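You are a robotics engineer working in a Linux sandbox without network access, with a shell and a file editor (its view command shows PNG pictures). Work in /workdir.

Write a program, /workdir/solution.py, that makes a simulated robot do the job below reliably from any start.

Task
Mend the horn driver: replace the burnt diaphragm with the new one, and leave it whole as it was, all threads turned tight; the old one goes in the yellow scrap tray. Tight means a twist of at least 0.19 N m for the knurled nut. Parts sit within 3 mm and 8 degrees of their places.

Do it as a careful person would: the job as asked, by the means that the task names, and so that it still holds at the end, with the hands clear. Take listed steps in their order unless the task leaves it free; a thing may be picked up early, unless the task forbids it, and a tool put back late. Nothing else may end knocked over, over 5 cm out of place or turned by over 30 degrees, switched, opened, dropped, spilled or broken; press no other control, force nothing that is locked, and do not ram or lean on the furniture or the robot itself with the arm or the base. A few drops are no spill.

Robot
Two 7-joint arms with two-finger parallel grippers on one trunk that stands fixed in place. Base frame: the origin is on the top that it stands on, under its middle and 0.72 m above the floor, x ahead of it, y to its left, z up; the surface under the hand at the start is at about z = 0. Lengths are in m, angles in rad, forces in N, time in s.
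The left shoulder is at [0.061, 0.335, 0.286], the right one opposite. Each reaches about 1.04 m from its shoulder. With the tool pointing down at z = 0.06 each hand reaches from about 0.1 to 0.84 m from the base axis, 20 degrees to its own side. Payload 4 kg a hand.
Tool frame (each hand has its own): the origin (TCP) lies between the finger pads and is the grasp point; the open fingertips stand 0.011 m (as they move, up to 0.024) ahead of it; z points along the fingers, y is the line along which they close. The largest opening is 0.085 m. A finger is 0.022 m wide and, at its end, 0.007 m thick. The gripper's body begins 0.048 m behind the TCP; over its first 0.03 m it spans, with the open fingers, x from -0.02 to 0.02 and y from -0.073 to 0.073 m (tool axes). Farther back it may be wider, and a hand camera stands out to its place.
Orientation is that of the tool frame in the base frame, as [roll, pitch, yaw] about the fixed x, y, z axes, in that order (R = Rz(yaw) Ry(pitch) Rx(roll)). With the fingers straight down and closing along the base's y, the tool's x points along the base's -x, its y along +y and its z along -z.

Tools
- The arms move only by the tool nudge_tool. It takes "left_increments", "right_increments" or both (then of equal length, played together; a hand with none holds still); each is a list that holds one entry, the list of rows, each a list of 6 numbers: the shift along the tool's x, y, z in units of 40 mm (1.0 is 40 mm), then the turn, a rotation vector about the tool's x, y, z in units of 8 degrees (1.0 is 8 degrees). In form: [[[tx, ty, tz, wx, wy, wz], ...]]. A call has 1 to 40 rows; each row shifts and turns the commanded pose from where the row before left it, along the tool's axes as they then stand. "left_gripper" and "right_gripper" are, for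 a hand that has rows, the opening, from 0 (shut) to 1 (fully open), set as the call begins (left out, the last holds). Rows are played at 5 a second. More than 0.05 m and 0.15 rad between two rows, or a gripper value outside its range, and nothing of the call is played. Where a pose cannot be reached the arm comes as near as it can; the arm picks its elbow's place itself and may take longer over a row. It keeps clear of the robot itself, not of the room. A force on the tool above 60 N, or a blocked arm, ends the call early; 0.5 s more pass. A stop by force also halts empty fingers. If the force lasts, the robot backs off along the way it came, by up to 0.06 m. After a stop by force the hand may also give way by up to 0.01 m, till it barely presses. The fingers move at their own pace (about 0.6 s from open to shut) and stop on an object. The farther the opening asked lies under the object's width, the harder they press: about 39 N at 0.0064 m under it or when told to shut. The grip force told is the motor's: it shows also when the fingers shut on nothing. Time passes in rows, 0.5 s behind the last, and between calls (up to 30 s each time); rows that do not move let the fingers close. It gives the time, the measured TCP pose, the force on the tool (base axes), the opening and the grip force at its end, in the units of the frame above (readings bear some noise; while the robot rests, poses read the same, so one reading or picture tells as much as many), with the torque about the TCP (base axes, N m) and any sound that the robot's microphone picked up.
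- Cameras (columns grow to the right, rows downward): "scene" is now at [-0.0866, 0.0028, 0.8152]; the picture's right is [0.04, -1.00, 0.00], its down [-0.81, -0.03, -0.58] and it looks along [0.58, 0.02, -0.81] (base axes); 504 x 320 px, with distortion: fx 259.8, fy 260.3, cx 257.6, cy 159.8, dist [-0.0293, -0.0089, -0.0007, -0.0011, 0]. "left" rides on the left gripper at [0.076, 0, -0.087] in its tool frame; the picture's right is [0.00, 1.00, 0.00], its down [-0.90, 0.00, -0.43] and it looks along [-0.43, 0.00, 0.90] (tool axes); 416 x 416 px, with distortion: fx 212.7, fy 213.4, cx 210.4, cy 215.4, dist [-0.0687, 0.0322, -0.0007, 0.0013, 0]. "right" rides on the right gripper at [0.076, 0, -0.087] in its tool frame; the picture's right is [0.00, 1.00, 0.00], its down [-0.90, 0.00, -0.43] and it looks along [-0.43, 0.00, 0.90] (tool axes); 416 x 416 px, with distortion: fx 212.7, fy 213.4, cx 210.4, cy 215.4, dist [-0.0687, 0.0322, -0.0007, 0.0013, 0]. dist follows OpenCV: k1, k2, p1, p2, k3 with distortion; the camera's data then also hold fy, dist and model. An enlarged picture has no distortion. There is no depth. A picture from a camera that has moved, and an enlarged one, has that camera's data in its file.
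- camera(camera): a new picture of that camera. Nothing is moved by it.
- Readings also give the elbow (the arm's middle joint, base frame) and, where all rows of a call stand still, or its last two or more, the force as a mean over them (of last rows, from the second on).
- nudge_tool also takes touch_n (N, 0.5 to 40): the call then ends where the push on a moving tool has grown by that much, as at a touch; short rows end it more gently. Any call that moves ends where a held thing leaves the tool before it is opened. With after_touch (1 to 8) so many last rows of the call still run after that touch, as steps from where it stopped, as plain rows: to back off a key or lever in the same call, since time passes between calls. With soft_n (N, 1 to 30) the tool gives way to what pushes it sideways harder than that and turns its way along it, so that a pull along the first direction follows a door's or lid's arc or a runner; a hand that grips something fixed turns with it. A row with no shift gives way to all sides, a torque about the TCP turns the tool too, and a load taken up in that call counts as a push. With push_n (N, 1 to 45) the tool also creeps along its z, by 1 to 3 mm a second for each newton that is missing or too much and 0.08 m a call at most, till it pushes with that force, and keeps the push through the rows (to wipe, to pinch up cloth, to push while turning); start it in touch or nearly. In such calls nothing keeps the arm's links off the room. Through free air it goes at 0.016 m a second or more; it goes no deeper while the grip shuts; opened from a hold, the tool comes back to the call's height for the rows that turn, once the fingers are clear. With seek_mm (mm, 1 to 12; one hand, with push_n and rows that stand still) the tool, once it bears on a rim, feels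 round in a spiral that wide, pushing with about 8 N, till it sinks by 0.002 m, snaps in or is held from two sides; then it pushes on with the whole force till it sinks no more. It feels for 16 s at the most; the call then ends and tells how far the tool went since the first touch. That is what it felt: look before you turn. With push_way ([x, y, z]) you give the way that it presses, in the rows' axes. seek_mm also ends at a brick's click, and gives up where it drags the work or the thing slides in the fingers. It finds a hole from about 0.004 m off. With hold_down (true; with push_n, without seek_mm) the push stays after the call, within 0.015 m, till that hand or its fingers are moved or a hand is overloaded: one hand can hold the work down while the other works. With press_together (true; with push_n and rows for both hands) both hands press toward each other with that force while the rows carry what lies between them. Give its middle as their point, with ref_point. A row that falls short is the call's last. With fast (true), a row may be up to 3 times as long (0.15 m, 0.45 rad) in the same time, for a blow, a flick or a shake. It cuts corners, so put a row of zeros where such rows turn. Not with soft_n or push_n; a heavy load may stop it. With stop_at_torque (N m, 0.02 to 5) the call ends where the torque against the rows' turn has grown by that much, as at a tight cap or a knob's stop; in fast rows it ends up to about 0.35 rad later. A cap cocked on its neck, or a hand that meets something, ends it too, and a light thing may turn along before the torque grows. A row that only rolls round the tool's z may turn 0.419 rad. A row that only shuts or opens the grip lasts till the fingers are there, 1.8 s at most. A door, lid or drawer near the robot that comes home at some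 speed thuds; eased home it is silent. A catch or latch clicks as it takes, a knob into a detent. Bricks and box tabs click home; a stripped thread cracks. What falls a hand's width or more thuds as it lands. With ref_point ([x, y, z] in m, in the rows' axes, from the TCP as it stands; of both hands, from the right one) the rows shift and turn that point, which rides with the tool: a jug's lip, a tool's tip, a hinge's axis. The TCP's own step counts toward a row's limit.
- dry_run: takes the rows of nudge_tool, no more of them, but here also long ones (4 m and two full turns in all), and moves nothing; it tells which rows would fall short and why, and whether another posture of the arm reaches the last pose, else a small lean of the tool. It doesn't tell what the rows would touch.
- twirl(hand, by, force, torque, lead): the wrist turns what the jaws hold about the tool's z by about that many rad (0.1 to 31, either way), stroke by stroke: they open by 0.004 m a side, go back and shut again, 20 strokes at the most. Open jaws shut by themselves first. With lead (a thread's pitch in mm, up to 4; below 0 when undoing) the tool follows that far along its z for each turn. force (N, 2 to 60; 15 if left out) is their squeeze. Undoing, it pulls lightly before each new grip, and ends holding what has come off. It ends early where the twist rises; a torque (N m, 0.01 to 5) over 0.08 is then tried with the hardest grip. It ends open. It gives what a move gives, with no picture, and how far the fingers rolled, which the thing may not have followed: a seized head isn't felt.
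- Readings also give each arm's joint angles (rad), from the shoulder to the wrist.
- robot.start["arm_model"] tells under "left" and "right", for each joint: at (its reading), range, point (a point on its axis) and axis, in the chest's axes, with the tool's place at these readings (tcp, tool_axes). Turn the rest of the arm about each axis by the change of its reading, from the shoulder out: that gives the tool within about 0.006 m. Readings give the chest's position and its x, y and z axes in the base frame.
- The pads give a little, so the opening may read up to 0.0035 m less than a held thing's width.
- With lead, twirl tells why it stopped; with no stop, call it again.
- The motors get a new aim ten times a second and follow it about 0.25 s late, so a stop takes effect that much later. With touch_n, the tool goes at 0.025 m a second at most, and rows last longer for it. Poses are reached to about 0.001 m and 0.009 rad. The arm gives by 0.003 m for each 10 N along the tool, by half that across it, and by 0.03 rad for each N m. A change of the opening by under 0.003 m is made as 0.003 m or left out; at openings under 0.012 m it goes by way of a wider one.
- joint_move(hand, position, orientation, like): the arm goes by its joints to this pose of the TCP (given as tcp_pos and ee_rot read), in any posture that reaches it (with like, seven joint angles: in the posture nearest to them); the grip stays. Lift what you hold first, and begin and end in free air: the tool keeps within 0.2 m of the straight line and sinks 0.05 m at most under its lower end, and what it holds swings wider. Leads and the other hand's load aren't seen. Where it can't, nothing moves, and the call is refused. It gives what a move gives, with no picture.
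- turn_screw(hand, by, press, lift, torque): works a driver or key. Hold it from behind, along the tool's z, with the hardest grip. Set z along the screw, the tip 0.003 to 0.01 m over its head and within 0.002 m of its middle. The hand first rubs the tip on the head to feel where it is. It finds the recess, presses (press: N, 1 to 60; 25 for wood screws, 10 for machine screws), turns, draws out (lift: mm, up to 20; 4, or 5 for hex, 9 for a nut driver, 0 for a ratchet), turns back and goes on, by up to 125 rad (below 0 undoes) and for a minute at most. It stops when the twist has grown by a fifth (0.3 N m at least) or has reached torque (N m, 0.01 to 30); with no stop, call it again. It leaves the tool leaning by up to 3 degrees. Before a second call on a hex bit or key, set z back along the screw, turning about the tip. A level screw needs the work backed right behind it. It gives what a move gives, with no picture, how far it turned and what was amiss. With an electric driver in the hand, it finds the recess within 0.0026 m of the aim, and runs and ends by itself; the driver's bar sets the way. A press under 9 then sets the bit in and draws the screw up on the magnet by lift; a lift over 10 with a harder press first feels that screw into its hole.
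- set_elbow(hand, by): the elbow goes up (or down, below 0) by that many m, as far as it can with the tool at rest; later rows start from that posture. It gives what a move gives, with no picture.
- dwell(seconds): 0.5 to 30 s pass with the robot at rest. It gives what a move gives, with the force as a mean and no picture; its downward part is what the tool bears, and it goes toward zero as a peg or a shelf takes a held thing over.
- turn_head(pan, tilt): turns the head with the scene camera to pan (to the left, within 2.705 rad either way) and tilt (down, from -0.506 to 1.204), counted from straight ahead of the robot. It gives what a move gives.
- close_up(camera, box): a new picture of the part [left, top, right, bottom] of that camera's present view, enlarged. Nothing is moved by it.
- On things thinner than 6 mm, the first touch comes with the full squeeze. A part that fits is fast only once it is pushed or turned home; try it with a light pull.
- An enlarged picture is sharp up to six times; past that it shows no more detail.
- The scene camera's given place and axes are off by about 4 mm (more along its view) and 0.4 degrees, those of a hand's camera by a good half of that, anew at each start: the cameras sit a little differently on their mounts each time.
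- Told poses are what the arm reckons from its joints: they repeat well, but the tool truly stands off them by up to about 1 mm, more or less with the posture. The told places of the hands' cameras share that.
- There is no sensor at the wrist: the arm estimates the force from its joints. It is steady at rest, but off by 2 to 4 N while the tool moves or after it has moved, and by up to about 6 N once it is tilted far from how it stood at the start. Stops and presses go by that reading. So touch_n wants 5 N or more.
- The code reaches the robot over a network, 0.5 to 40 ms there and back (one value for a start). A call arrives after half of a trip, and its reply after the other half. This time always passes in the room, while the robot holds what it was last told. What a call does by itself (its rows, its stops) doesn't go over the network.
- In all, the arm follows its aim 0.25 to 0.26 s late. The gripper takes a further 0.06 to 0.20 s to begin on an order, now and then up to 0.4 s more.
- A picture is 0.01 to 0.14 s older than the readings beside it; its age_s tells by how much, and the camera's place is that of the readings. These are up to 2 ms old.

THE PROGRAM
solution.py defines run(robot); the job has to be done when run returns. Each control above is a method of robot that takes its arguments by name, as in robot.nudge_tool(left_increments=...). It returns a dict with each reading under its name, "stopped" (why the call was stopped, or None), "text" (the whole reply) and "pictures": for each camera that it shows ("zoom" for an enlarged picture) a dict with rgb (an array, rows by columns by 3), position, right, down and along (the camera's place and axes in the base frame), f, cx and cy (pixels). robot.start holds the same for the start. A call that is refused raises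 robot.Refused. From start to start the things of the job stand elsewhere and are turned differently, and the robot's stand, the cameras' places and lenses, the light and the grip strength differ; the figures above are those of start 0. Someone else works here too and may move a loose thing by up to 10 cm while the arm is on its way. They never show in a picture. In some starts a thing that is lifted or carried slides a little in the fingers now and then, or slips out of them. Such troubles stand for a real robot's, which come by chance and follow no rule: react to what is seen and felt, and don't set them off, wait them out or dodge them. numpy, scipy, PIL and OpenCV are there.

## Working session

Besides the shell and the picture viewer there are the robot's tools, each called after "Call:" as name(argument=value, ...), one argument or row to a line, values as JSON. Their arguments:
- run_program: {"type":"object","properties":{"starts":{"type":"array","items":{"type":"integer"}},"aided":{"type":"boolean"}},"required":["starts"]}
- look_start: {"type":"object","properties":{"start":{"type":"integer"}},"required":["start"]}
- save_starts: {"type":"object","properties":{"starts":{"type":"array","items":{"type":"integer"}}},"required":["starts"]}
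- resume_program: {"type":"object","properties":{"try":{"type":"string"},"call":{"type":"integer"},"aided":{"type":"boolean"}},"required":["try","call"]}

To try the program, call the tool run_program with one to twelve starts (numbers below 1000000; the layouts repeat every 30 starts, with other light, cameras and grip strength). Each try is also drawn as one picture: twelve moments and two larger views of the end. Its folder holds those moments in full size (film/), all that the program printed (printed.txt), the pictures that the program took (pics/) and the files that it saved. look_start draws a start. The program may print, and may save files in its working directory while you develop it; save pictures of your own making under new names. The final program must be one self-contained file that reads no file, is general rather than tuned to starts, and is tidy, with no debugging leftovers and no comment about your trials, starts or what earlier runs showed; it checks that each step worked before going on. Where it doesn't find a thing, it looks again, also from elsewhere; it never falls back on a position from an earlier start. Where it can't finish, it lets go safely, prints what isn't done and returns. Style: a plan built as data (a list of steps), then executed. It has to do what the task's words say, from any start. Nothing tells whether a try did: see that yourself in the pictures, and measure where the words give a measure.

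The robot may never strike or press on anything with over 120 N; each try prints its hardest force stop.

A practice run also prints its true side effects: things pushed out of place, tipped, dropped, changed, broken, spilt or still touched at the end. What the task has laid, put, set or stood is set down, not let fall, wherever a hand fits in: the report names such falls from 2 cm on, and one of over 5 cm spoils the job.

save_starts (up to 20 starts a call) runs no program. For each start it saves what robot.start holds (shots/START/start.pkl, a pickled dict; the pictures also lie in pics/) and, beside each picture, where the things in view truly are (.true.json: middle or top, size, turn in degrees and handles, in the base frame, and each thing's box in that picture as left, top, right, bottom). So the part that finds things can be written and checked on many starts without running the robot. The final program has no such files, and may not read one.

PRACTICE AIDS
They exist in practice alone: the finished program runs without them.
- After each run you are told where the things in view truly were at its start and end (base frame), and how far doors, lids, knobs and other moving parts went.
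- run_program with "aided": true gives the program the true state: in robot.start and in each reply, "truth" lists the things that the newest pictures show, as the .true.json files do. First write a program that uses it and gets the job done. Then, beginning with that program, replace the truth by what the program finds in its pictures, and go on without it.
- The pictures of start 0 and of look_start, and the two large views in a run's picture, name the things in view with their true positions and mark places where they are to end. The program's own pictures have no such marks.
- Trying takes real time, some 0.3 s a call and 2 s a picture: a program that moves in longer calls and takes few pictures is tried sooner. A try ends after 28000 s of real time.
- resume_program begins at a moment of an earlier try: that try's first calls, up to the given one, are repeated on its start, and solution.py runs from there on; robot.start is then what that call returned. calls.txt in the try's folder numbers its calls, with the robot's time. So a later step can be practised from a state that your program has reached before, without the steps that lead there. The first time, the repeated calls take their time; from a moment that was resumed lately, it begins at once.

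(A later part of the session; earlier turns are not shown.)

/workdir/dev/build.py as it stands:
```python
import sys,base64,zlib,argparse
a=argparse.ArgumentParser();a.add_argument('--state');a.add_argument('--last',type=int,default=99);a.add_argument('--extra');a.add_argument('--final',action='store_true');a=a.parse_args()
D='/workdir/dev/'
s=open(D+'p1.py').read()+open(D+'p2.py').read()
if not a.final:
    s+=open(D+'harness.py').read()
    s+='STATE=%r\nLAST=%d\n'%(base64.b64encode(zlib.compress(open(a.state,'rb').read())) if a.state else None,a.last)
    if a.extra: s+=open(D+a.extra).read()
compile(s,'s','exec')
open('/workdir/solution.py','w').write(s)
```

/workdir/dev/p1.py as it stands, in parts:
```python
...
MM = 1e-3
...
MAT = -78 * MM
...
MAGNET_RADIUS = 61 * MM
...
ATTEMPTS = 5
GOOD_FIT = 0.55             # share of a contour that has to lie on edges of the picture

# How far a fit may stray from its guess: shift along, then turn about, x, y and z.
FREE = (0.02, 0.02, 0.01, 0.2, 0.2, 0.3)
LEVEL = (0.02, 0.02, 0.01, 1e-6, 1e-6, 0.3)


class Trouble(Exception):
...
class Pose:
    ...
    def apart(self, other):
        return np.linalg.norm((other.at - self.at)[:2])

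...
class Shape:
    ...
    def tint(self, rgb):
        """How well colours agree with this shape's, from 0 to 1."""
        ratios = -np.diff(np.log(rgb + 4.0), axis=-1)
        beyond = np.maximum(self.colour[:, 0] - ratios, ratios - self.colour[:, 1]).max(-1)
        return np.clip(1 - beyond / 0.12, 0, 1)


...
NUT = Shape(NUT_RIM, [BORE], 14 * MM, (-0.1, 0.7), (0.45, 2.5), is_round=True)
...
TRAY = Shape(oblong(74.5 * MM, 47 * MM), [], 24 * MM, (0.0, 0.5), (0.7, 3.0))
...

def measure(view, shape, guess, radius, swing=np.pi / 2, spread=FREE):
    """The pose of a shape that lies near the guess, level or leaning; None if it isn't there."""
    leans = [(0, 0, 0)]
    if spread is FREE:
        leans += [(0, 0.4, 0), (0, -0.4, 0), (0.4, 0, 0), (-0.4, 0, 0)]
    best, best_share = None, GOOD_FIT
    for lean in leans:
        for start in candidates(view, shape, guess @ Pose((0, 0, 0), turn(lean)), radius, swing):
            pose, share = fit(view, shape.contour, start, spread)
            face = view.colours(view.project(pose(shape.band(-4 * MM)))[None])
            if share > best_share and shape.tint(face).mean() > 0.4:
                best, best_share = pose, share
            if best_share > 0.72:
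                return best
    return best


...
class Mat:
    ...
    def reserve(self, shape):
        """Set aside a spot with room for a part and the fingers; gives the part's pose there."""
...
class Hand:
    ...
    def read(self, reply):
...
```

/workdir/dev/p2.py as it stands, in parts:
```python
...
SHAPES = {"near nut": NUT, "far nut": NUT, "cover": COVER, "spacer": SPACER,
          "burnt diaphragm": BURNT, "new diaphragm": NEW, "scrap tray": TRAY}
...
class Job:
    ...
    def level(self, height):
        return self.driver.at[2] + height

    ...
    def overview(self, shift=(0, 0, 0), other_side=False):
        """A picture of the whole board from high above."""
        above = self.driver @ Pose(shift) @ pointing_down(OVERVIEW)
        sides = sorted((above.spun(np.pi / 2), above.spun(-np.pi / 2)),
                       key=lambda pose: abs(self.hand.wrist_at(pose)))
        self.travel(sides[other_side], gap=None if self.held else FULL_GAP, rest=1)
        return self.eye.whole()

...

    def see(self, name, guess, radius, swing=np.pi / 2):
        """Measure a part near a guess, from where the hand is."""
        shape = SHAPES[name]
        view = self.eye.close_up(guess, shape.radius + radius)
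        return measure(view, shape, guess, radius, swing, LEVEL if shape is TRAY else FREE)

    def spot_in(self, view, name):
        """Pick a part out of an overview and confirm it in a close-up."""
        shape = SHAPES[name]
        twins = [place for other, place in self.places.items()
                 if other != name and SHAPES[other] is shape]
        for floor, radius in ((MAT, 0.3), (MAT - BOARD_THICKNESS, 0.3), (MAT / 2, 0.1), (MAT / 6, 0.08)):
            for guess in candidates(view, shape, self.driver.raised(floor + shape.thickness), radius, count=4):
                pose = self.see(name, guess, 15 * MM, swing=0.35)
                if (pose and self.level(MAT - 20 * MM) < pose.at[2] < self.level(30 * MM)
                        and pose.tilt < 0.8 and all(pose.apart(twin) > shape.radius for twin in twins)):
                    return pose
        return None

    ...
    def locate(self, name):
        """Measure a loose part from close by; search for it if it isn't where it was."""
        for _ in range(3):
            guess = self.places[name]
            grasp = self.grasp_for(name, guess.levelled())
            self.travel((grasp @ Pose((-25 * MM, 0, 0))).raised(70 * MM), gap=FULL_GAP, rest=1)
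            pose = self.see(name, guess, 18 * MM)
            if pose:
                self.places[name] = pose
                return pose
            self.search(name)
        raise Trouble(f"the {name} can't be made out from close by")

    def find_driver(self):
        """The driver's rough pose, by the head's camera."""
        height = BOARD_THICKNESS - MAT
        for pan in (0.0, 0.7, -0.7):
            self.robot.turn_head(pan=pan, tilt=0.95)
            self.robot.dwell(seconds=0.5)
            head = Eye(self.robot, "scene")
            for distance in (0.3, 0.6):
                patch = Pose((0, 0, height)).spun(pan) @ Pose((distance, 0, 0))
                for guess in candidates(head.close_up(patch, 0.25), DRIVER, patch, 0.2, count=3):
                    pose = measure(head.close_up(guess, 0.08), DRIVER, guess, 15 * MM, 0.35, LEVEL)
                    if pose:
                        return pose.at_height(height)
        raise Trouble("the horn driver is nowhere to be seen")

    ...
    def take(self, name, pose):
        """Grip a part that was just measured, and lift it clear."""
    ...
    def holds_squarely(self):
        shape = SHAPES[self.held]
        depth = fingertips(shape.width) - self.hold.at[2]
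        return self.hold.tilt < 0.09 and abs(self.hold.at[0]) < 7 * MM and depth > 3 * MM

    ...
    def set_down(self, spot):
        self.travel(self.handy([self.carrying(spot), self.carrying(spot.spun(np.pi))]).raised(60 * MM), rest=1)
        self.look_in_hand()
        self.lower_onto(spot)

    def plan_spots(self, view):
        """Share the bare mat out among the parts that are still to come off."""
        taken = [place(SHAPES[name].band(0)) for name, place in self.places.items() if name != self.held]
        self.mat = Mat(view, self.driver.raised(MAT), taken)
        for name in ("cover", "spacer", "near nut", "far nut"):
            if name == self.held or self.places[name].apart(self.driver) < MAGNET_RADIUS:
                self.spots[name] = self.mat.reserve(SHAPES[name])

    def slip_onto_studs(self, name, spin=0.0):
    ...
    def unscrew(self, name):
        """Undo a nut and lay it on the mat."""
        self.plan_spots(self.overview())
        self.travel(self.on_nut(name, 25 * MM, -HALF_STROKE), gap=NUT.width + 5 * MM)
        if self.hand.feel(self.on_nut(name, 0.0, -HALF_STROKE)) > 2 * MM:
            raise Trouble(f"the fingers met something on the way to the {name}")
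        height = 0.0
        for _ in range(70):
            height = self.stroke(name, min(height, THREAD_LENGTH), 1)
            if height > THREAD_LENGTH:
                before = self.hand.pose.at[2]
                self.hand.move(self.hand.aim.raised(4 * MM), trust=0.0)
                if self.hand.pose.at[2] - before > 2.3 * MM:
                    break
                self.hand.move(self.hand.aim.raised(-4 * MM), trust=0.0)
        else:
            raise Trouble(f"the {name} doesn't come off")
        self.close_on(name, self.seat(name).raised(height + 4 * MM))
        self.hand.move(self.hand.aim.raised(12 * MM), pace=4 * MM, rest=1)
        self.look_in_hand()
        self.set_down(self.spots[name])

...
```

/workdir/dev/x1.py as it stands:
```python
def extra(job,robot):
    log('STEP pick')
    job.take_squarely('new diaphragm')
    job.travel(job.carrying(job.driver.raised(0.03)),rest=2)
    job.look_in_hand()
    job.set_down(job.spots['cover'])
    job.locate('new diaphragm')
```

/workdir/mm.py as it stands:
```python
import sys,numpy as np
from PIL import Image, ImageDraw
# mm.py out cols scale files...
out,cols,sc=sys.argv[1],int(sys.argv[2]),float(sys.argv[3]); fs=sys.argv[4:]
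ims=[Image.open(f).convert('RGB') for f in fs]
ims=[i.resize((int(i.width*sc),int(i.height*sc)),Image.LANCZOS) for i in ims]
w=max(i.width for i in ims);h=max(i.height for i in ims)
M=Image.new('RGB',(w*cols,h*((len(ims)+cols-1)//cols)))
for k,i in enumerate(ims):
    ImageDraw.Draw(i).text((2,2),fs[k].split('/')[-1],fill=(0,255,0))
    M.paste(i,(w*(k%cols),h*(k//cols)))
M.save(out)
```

```bash
cd /workdir && ls runs; ls runs/008_start1 runs/008_start1/pics | head -60; nproc; cat runs/008_start1/log.txt | cut -c1-220 | head -80
```

```text
003_start4
004_start0
005_start0
006_start0
007_start0
008_start1
008_start4
runs/008_start1:
calls.txt
film
film.png
log.txt
mat_012.png
pics
printed.txt
solution.py
state_01.pkl
state_02.pkl

runs/008_start1/pics:
000_left.json
000_left.png
000_right.json
000_right.png
000_scene.json
000_scene.png
003_scene.json
003_scene.png
004_zoom.json
004_zoom.png
005_zoom.json
005_zoom.png
007_right.json
007_right.png
010_right.json
010_right.png
011_zoom.json
011_zoom.png
012_zoom.json
012_zoom.png
013_zoom.json
013_zoom.png
016_zoom.json
016_zoom.png
018_zoom.json
018_zoom.png
021_zoom.json
021_zoom.png
023_zoom.json
023_zoom.png
030_zoom.json
030_zoom.png
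036_zoom.json
036_zoom.png
2
#0 0s STEP survey [] real 0
#5 2s   measure DRIVER (501.0 -70.5 90.0 y0.0 t0.0,0.0) -> (516.8 -73.6 81.6 y0.0 t0.0,-0.0) [0.86] [([0.515, -0.07], [0.012, 0.089], 0.0, 0)] cpu0.0
#6 7s     play 13 None  True (319.6 479.6 420.1 y-112.9 t0.2,0.0) gap85.2 [ 0.6 -0.5  2.5] [-0.05  0.15  0.02] q7 -2.48
#8 10s     play 11 85.0 {'fast': True} True (516.1 -73.3 329.9 y90.2 t0.0,0.0) gap85.2 [-2.3 -1.2  0.3] [ 0.11 -0.37  0.11] q7 1.10
#10 10s   measure DRIVER (516.8 -73.6 90.0 y0.0 t0.0,-0.0) -> (516.9 -66.0 93.3 y-0.3 t0.0,-0.0) [0.91] [([0.515, -0.07], [0.012, 0.089], 0.0, 0)] cpu0.1
#11 10s   measure NEW (429.2 109.9 20.0 y-5.3 t0.0,-0.0) -> (429.7 111.2 19.2 y-3.8 t0.5,20.2) [0.87] [([0.427, 0.106], [-0.001, 0.033], 176.0, 20)] cpu0.1
#12 10s   measure TRAY (643.4 42.9 36.0 y-0.3 t0.0,-0.0) -> (647.4 43.9 19.8 y-0.2 t0.0,-0.0) [0.78] [([0.64, 0.038], [0.012, 0.036], 0.0, 0)] cpu0.1
#12 10s   plan_spots -> None {'cover': (413.3 20.5 20.0 y-0.3 t0.0,-0.0), 'spacer': (386.8 -85.4 20.0 y134.7 t0.0,-0.0), 'near nut': (664.8 -98.7 26.0 y-0.3 t0.0,-0.0), 'far nut': (515.4 38.0 26.0 y89.7 t0.0,-0.0)}
#12 10s STATE 1 call 12
#12 10s STEP calibrate [] real 17
#13 16s     play 7 85.0 {'fast': True} True (509.6 -105.3 249.9 y79.9 t-0.1,-0.2) gap85.2 [-0.8 -2.4  1.6] [ 0.5  -0.27 -0.15] q7 0.98
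#14 16s   measure DRIVER (516.9 -66.0 90.0 y-0.3 t0.0,-0.0) -> (517.8 -66.7 93.3 y-0.2 t0.0,-0.0) [0.91] [([0.515, -0.07], [0.012, 0.089], 0.0, 0)] cpu0.0
#15 21s     play 18 85.0 {'fast': True} True (511.7 -36.5 139.5 y-80.5 t0.1,0.1) gap85.2 [-1.2 -2.2  1.7] [ 0.36 -0.34  0.05] q7 -1.51
#16 21s   measure DRIVER (516.9 -66.0 90.0 y-0.3 t0.0,-0.0) -> (513.7 -73.4 93.4 y-0.3 t0.0,0.0) [0.78] [([0.515, -0.07], [0.012, 0.089], 0.0, 0)] cpu0.0
#17 24s     play 11 85.0 {'fast': True} True (457.1 -65.1 190.2 y-0.4 t0.1,0.0) gap85.2 [0.6 0.  0.1] [-0.01 -0.09 -0.2 ] q7 -0.50
#18 24s   measure DRIVER (516.9 -66.0 90.0 y-0.3 t0.0,-0.0) -> (518.7 -72.1 93.6 y-0.3 t0.0,-0.0) [0.89] [([0.515, -0.07], [0.012, 0.089], 0.0, 0)] cpu0.0
#19 26s     play 8 85.0 {'fast': True} True (517.0 -65.7 117.8 y-0.4 t0.0,0.0) gap85.2 [-0.6 -1.   0.4] [ 0.18 -0.43  0.05] q7 -0.43
#20 26s   measure DRIVER (516.9 -66.0 90.0 y-0.3 t0.0,-0.0) -> (518.2 -71.8 92.6 y-0.2 t-0.0,-0.0) [0.8] [([0.515, -0.07], [0.012, 0.089], 0.0, 0)] cpu0.1
#21 27s     play 3 None {'fast': True} True (562.5 -66.1 133.8 y0.0 t-0.2,-0.1) gap85.2 [-2.3 -2.9  0.9] [ 0.29 -0.53 -0.26] q7 -0.39
#22 29s     play 1 0.0  True (562.8 -66.0 134.1 y-0.1 t-0.2,-0.0) gap0.0 [-2.1 -0.8  1.1] [-0.19 -0.44 -0.19] q7 -0.39
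#23 33s   ! ['stopped in row 18 (right hand): the force on the tool changed by as much as was asked; the commanded pose now ']
#23 33s     play 19 None {'touch_n': 7.0} False (563.1 -66.0 113.8 y-0.1 t-0.2,-0.0) gap0.0 [-2.1 -2.3  0.8] [ 0.3  -0.32 -0.08] q7 -0.39
#23 33s   feel (562.9 -66.2 106.2 y-0.3 t-0.0,0.0) -> 0.00759917227518825 
#24 34s     play 1 None  True (563.5 -66.0 134.2 y-0.1 t-0.1,-0.0) gap0.0 [-0.7 -1.4 -0.3] [ 0.18 -0.21 -0.2 ] q7 -0.39
#24 34s   calibrate -> None (array([-1.9 ,  0.93,  4.26, -4.5 , -0.07, -2.11]), (515.1 -69.9 89.6 y-0.1 t0.0,-0.0))
#24 34s STATE 2 call 24
#24 34s STEP pick
#25 37s     play 10 85.0 {'fast': True} True (403.8 113.0 104.6 y-3.4 t0.1,-0.1) gap85.2 [ 0.2 -0.6  0.6] [ 0.22 -0.01  0.  ] q7 -0.87
#26 37s   measure NEW (429.7 111.2 19.2 y-3.8 t0.5,20.2) -> (427.0 106.0 17.1 y-3.8 t-0.4,20.0) [0.91] [([0.427, 0.106], [-0.001, 0.033], 176.0, 20)] cpu0.1
#27 39s     play 6 61.6 {'fast': True} True (426.6 117.2 62.2 y-4.2 t0.2,-13.5) gap61.2 [-0.3 -1.2  2.2] [ 0.28 -0.04  0.06] q7 -0.97
#28 41s     play 8 None {'touch_n': 7.0} True (426.5 109.5 30.9 y-4.2 t0.2,-13.5) gap61.2 [-1.1 -1.2  0.6] [ 0.14 -0.3  -0.01] q7 -0.97
#28 41s   feel (427.0 109.5 31.4 y-3.9 t0.3,-13.4) -> -0.0005216038517953367 
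#29 42s     play 1 43.6  True (427.5 109.7 32.1 y-3.7 t0.4,-13.5) gap51.6 [-1.1 -1.  -0.1] [ 0.02 -0.19 -0.13] q7 -0.96
#30 44s     play 7 None  True (426.9 109.7 119.2 y-3.7 t0.4,-13.5) gap51.6 [-1.1 -1.6  0.5] [ 0.07 -0.17  0.1 ] q7 -0.95
#31 44s   measure NEW (426.4 106.1 104.2 y-3.8 t-0.4,20.0) -> (426.9 106.8 103.7 y-4.0 t-0.1,19.5) [0.85] [([0.427, 0.106], [0.086, 0.12], 176.0, 19)] cpu0.0
#31 44s   look_in_hand -> None (-0.2 -0.8 15.7 y0.3 t-0.1,-6.2)
#31 44s Traceback (most recent call last):
  File "solution.py", line 1003, in run
    if 'extra' in globals(): extra(job,robot)
                             ~~~~~^^^^^^^^^^^
  File "solution.py", line 1011, in extra
    job.take_squarely('new diaphragm')
    ~~~~~~~~~~~~~~~~~^^^^^^^^^^^^^^^^^
  File "solution.py", line 718, in take_squarely
    self.set_down(self.spots.get(name) or self.mat.reserve(shape))
                                          ~~~~~~~~~~~~~~~~^^^^^^^
  File "solution.py", line 422, in reserve
    raise Trouble("there is no room on the mat")
<run_path>.Trouble: there is no room on the mat
```

View /workdir/start0/pics/000_scene.png

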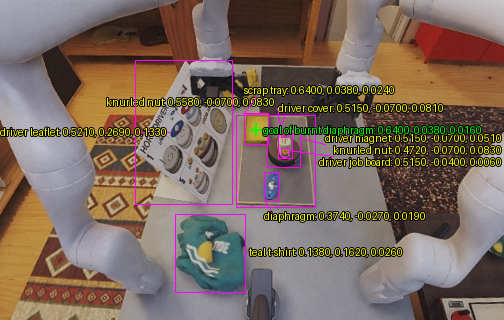

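```bash
cd /workdir && python3 mm.py /tmp/a.png 3 1.2 runs/008_start1/pics/010_right.png runs/008_start1/mat_012.png runs/008_start1/pics/013_zoom.png; cat runs/008_start1/printed.txt; cat dev/v0.py; cat dev/t5.py
```

```text
Traceback (most recent call last):
  File "solution.py", line 1003, in run
    if 'extra' in globals(): extra(job,robot)
                             ~~~~~^^^^^^^^^^^
  File "solution.py", line 1011, in extra
    job.take_squarely('new diaphragm')
    ~~~~~~~~~~~~~~~~~^^^^^^^^^^^^^^^^^
  File "solution.py", line 718, in take_squarely
    self.set_down(self.spots.get(name) or self.mat.reserve(shape))
                                          ~~~~~~~~~~~~~~~~^^^^^^^
  File "solution.py", line 422, in reserve
    raise Trouble("there is no room on the mat")
<run_path>.Trouble: there is no room on the mat

import json,numpy as np,cv2
from PIL import Image
np.set_printoptions(precision=4,suppress=True,linewidth=200)
def load(f):
    d=json.load(open(f[:-4]+'.json'))
    d={k:(np.array(v) if isinstance(v,list) else v) for k,v in d.items()}
    d['rgb']=np.array(Image.open(f).convert('RGB'));return d
def proj(p,P):
    d=P-p['position']
    z=d@p['along']
    return p['cx']+p['f']*(d@p['right'])/z,p['cy']+p['f']*(d@p['down'])/z
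def ortho(p,c,hx,hy,res):
    X,Y=np.meshgrid(np.arange(-hx,hx,res),np.arange(-hy,hy,res))
    u,v=proj(p,np.stack([X+c[0],Y+c[1],0*X+c[2]],-1))
    return cv2.remap(p['rgb'],u.astype('f4'),v.astype('f4'),cv2.INTER_CUBIC)
import pickle,json,time
from p1 import *
from v0 import load,Image
Pose.__repr__=lambda s:'(%.2f %.2f %.2f yaw %.2f tilt %.2f %.2f)'%(*(s.at*1000),np.degrees(s.yaw),*np.degrees(s.axes[:2,2]))
for s in range(30):
    d=pickle.load(open(f'../shots/{s}/start.pkl','rb'))
    t=time.time()
    print(s,[candidates(View(d['pictures'][c],np.zeros(6)),DRIVER,Pose((0.45,0,0.09)),0.35,count=1) for c in ('scene','right')],round(time.time()-t,1))
m=np.load('mount0.npy');R='../runs/007_start0/pics/'
for f,sh,c in [('152',NUT,(.515,.05,.124)),('238',NUT,(.461,.05,.122)),('160',NUT,(.515,.05,.026)),('246',NUT,(.461,.05,.026)),('300',SPACER,(0.376,-0.124,0.020)),('273',COVER,(0.657,-0.121,0.02)),('327',BURNT,(0.641,0.037,0.024)),('327',TRAY,(0.641,0.037,0.036)),('318r',TRAY,(0.641,0.037,0.036)),('260',COVER,(.517,-.071,.101)),('287',SPACER,(.517,-.07,.102)),('314',BURNT,(.515,-.07,.103)),('293',SPACER,(.376,-.125,.111)),('265',COVER,(.656,-.121,.110)),('319',BURNT,(.64,.037,.110)),('250',COVER,(.516,-.07,.076)),('277',SPACER,(.516,-.07,.068)),('304',BURNT,(.515,-.07,.06))]:
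    v=View(load(R+(f+'_zoom.png' if len(f)==3 else f[:3]+'_right.png')),m)
    p=measure(v,sh,Pose(np.array(c)+[.005,.004,.003]),0.02)
    print(f,p,p and fit(v,sh.contour,p,FREE,(.35,))[1])
```

View /tmp/a.png

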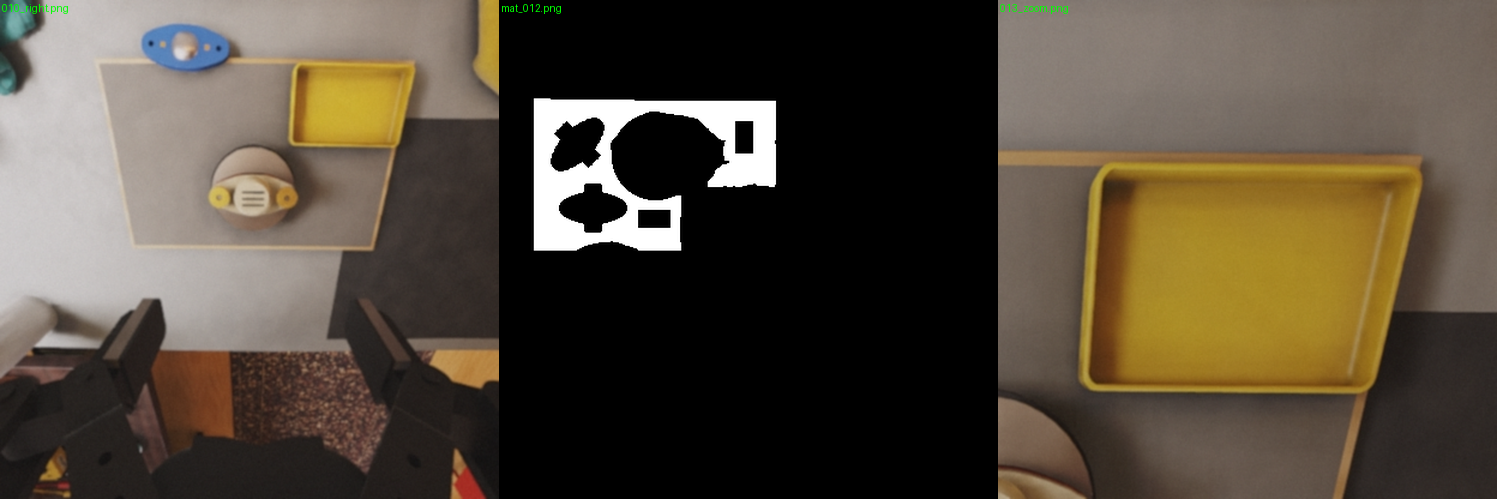

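```bash
cd /workdir/dev && python3 - <<'E'
import re
s=open('p1.py').read()
s=s.replace('''LEVEL = (0.02, 0.02, 0.01, 1e-6, 1e-6, 0.3)
''','''LEVEL = (0.02, 0.02, 0.01, 1e-6, 1e-6, 0.3)
SLIDING = (0.02, 0.02, 1e-6, 1e-6, 1e-6, 0.3)
''')
s=s.replace('''GOOD_FIT = 0.55             # share of a contour that has to lie on edges of the picture
''','''FAIR_FIT = 0.55             # share of a contour on edges that will do if the colour is right too
SURE_FIT = 0.72             # share that will do whatever the colour
''')
s=s.replace('''def measure(view, shape, guess, radius, swing=np.pi / 2, spread=FREE):''','''def measure(view, shape, guess, radius, swing=np.pi / 2, spread=FREE, by_colour=False):''')
s=s.replace('''None, GOOD_FIT''','''None, FAIR_FIT''')
s=s.replace('''            if share > best_share and shape.tint(face).mean() > 0.4:
                best, best_share = pose, share
            if best_share > 0.72:
                return best
''','''            coloured = shape.tint(face).mean() > 0.4
            if share > SURE_FIT and (coloured or not by_colour):
                return pose
            if share > best_share and coloured:
                best, best_share = pose, share
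''')
open('p1.py','w').write(s)
s=open('p2.py').read()
s=s.replace('''def see(self, name, guess, radius, swing=np.pi / 2):''','''def see(self, name, guess, radius, swing=np.pi / 2, by_colour=False):''')
s=s.replace('''LEVEL if shape is TRAY else FREE)''','''SLIDING if shape is TRAY else FREE, by_colour)''')
s=s.replace('''        twins = [place for other, place in self.places.items()
                 if other != name and SHAPES[other] is shape]
''','''        others = [place.at for other, place in self.places.items() if other != name]
''')
s=s.replace('''15 * MM, swing=0.35)
                if (pose and self.level(MAT - 20 * MM) < pose.at[2] < self.level(30 * MM)
                        and pose.tilt < 0.8 and all(pose.apart(twin) > shape.radius for twin in twins)):''','''15 * MM, swing=0.35, by_colour=shape is not NUT)
                if (pose and self.level(MAT - 20 * MM) < pose.at[2] < self.level(30 * MM) and pose.tilt < 0.8
                        and all(np.linalg.norm(pose.at - other) > 6 * MM for other in others)):''')
s=s.replace("DRIVER, patch, 0.2, count=3)","DRIVER, patch, 0.2, count=6)")
s=s.replace("self.hold.tilt < 0.09","self.hold.tilt < 0.16")
s=s.replace('''            self.set_down(self.spots.get(name) or self.mat.reserve(shape))''','''            self.plan_spots(self.overview())
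            self.set_down(self.spots[name])''')
s=s.replace('''        shape = SHAPES[name]
        for _ in range(3):
            self.take(name, self.locate(name))''','''        for _ in range(3):
            self.take(name, self.locate(name))''')
s=s.replace('''        for name in ("cover", "spacer", "near nut", "far nut"):
            if name == self.held or self.places[name].apart(self.driver) < MAGNET_RADIUS:
                self.spots[name] = self.mat.reserve(SHAPES[name])
''','''        mounted = [name for name in ("cover", "spacer", "near nut", "far nut")
                   if self.places[name].apart(self.driver) < MAGNET_RADIUS]
        for name in [self.held] if self.held else mounted:
            self.spots[name] = self.mat.reserve(SHAPES[name])
''')
open('p2.py','w').write(s)
E
python3 t5.py | tail -19; python3 build.py --last 2 --extra x1.py
```

```text
29 [[(235.50 -12.00 90.00 yaw 90.00 tilt 0.00 0.00)], [(535.50 0.00 90.00 yaw 75.00 tilt 0.00 0.00)]] 3.4
152 (515.26 50.55 125.18 yaw 0.05 tilt 0.38 -0.24) 0.9
238 (461.28 50.28 123.02 yaw 0.13 tilt 0.43 -0.26) 0.875
160 (515.12 50.88 27.00 yaw -0.01 tilt -0.30 0.18) 0.9875
246 (460.97 50.63 27.18 yaw 0.01 tilt -0.24 -0.41) 0.9875
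300 (376.45 -124.12 21.14 yaw 0.22 tilt -0.48 -0.56) 0.9956896551724138
273 (657.32 -120.58 21.32 yaw 0.30 tilt -0.82 -0.37) 0.985
327 (641.27 37.98 24.43 yaw 0.67 tilt 0.02 -0.21) 0.905
327 (639.96 36.54 32.84 yaw 0.16 tilt -0.06 0.12) 0.9567567567567568
318r (636.21 38.54 28.20 yaw 0.16 tilt 1.39 0.17) 0.7396694214876033
260 (517.50 -70.69 101.96 yaw 0.27 tilt -0.30 -0.36) 0.8247422680412371
287 (517.00 -69.54 103.22 yaw 0.27 tilt -0.44 -0.26) 0.881578947368421
314 (515.66 -69.88 103.71 yaw 0.50 tilt -0.39 -0.08) 0.86
293 (376.45 -124.08 111.59 yaw 0.30 tilt -0.00 -0.38) 0.8484848484848485
265 (656.93 -121.23 110.69 yaw 0.31 tilt -0.44 -0.18) 0.8247422680412371
319 (640.96 37.13 111.20 yaw 0.43 tilt -0.61 0.21) 0.84
250 (516.46 -69.83 77.30 yaw 0.41 tilt -0.84 -0.21) 0.87
277 (516.59 -70.00 68.98 yaw 0.32 tilt -0.41 -0.23) 0.9310344827586207
304 (515.99 -69.64 60.95 yaw 0.46 tilt 0.03 -1.63) 0.78
```

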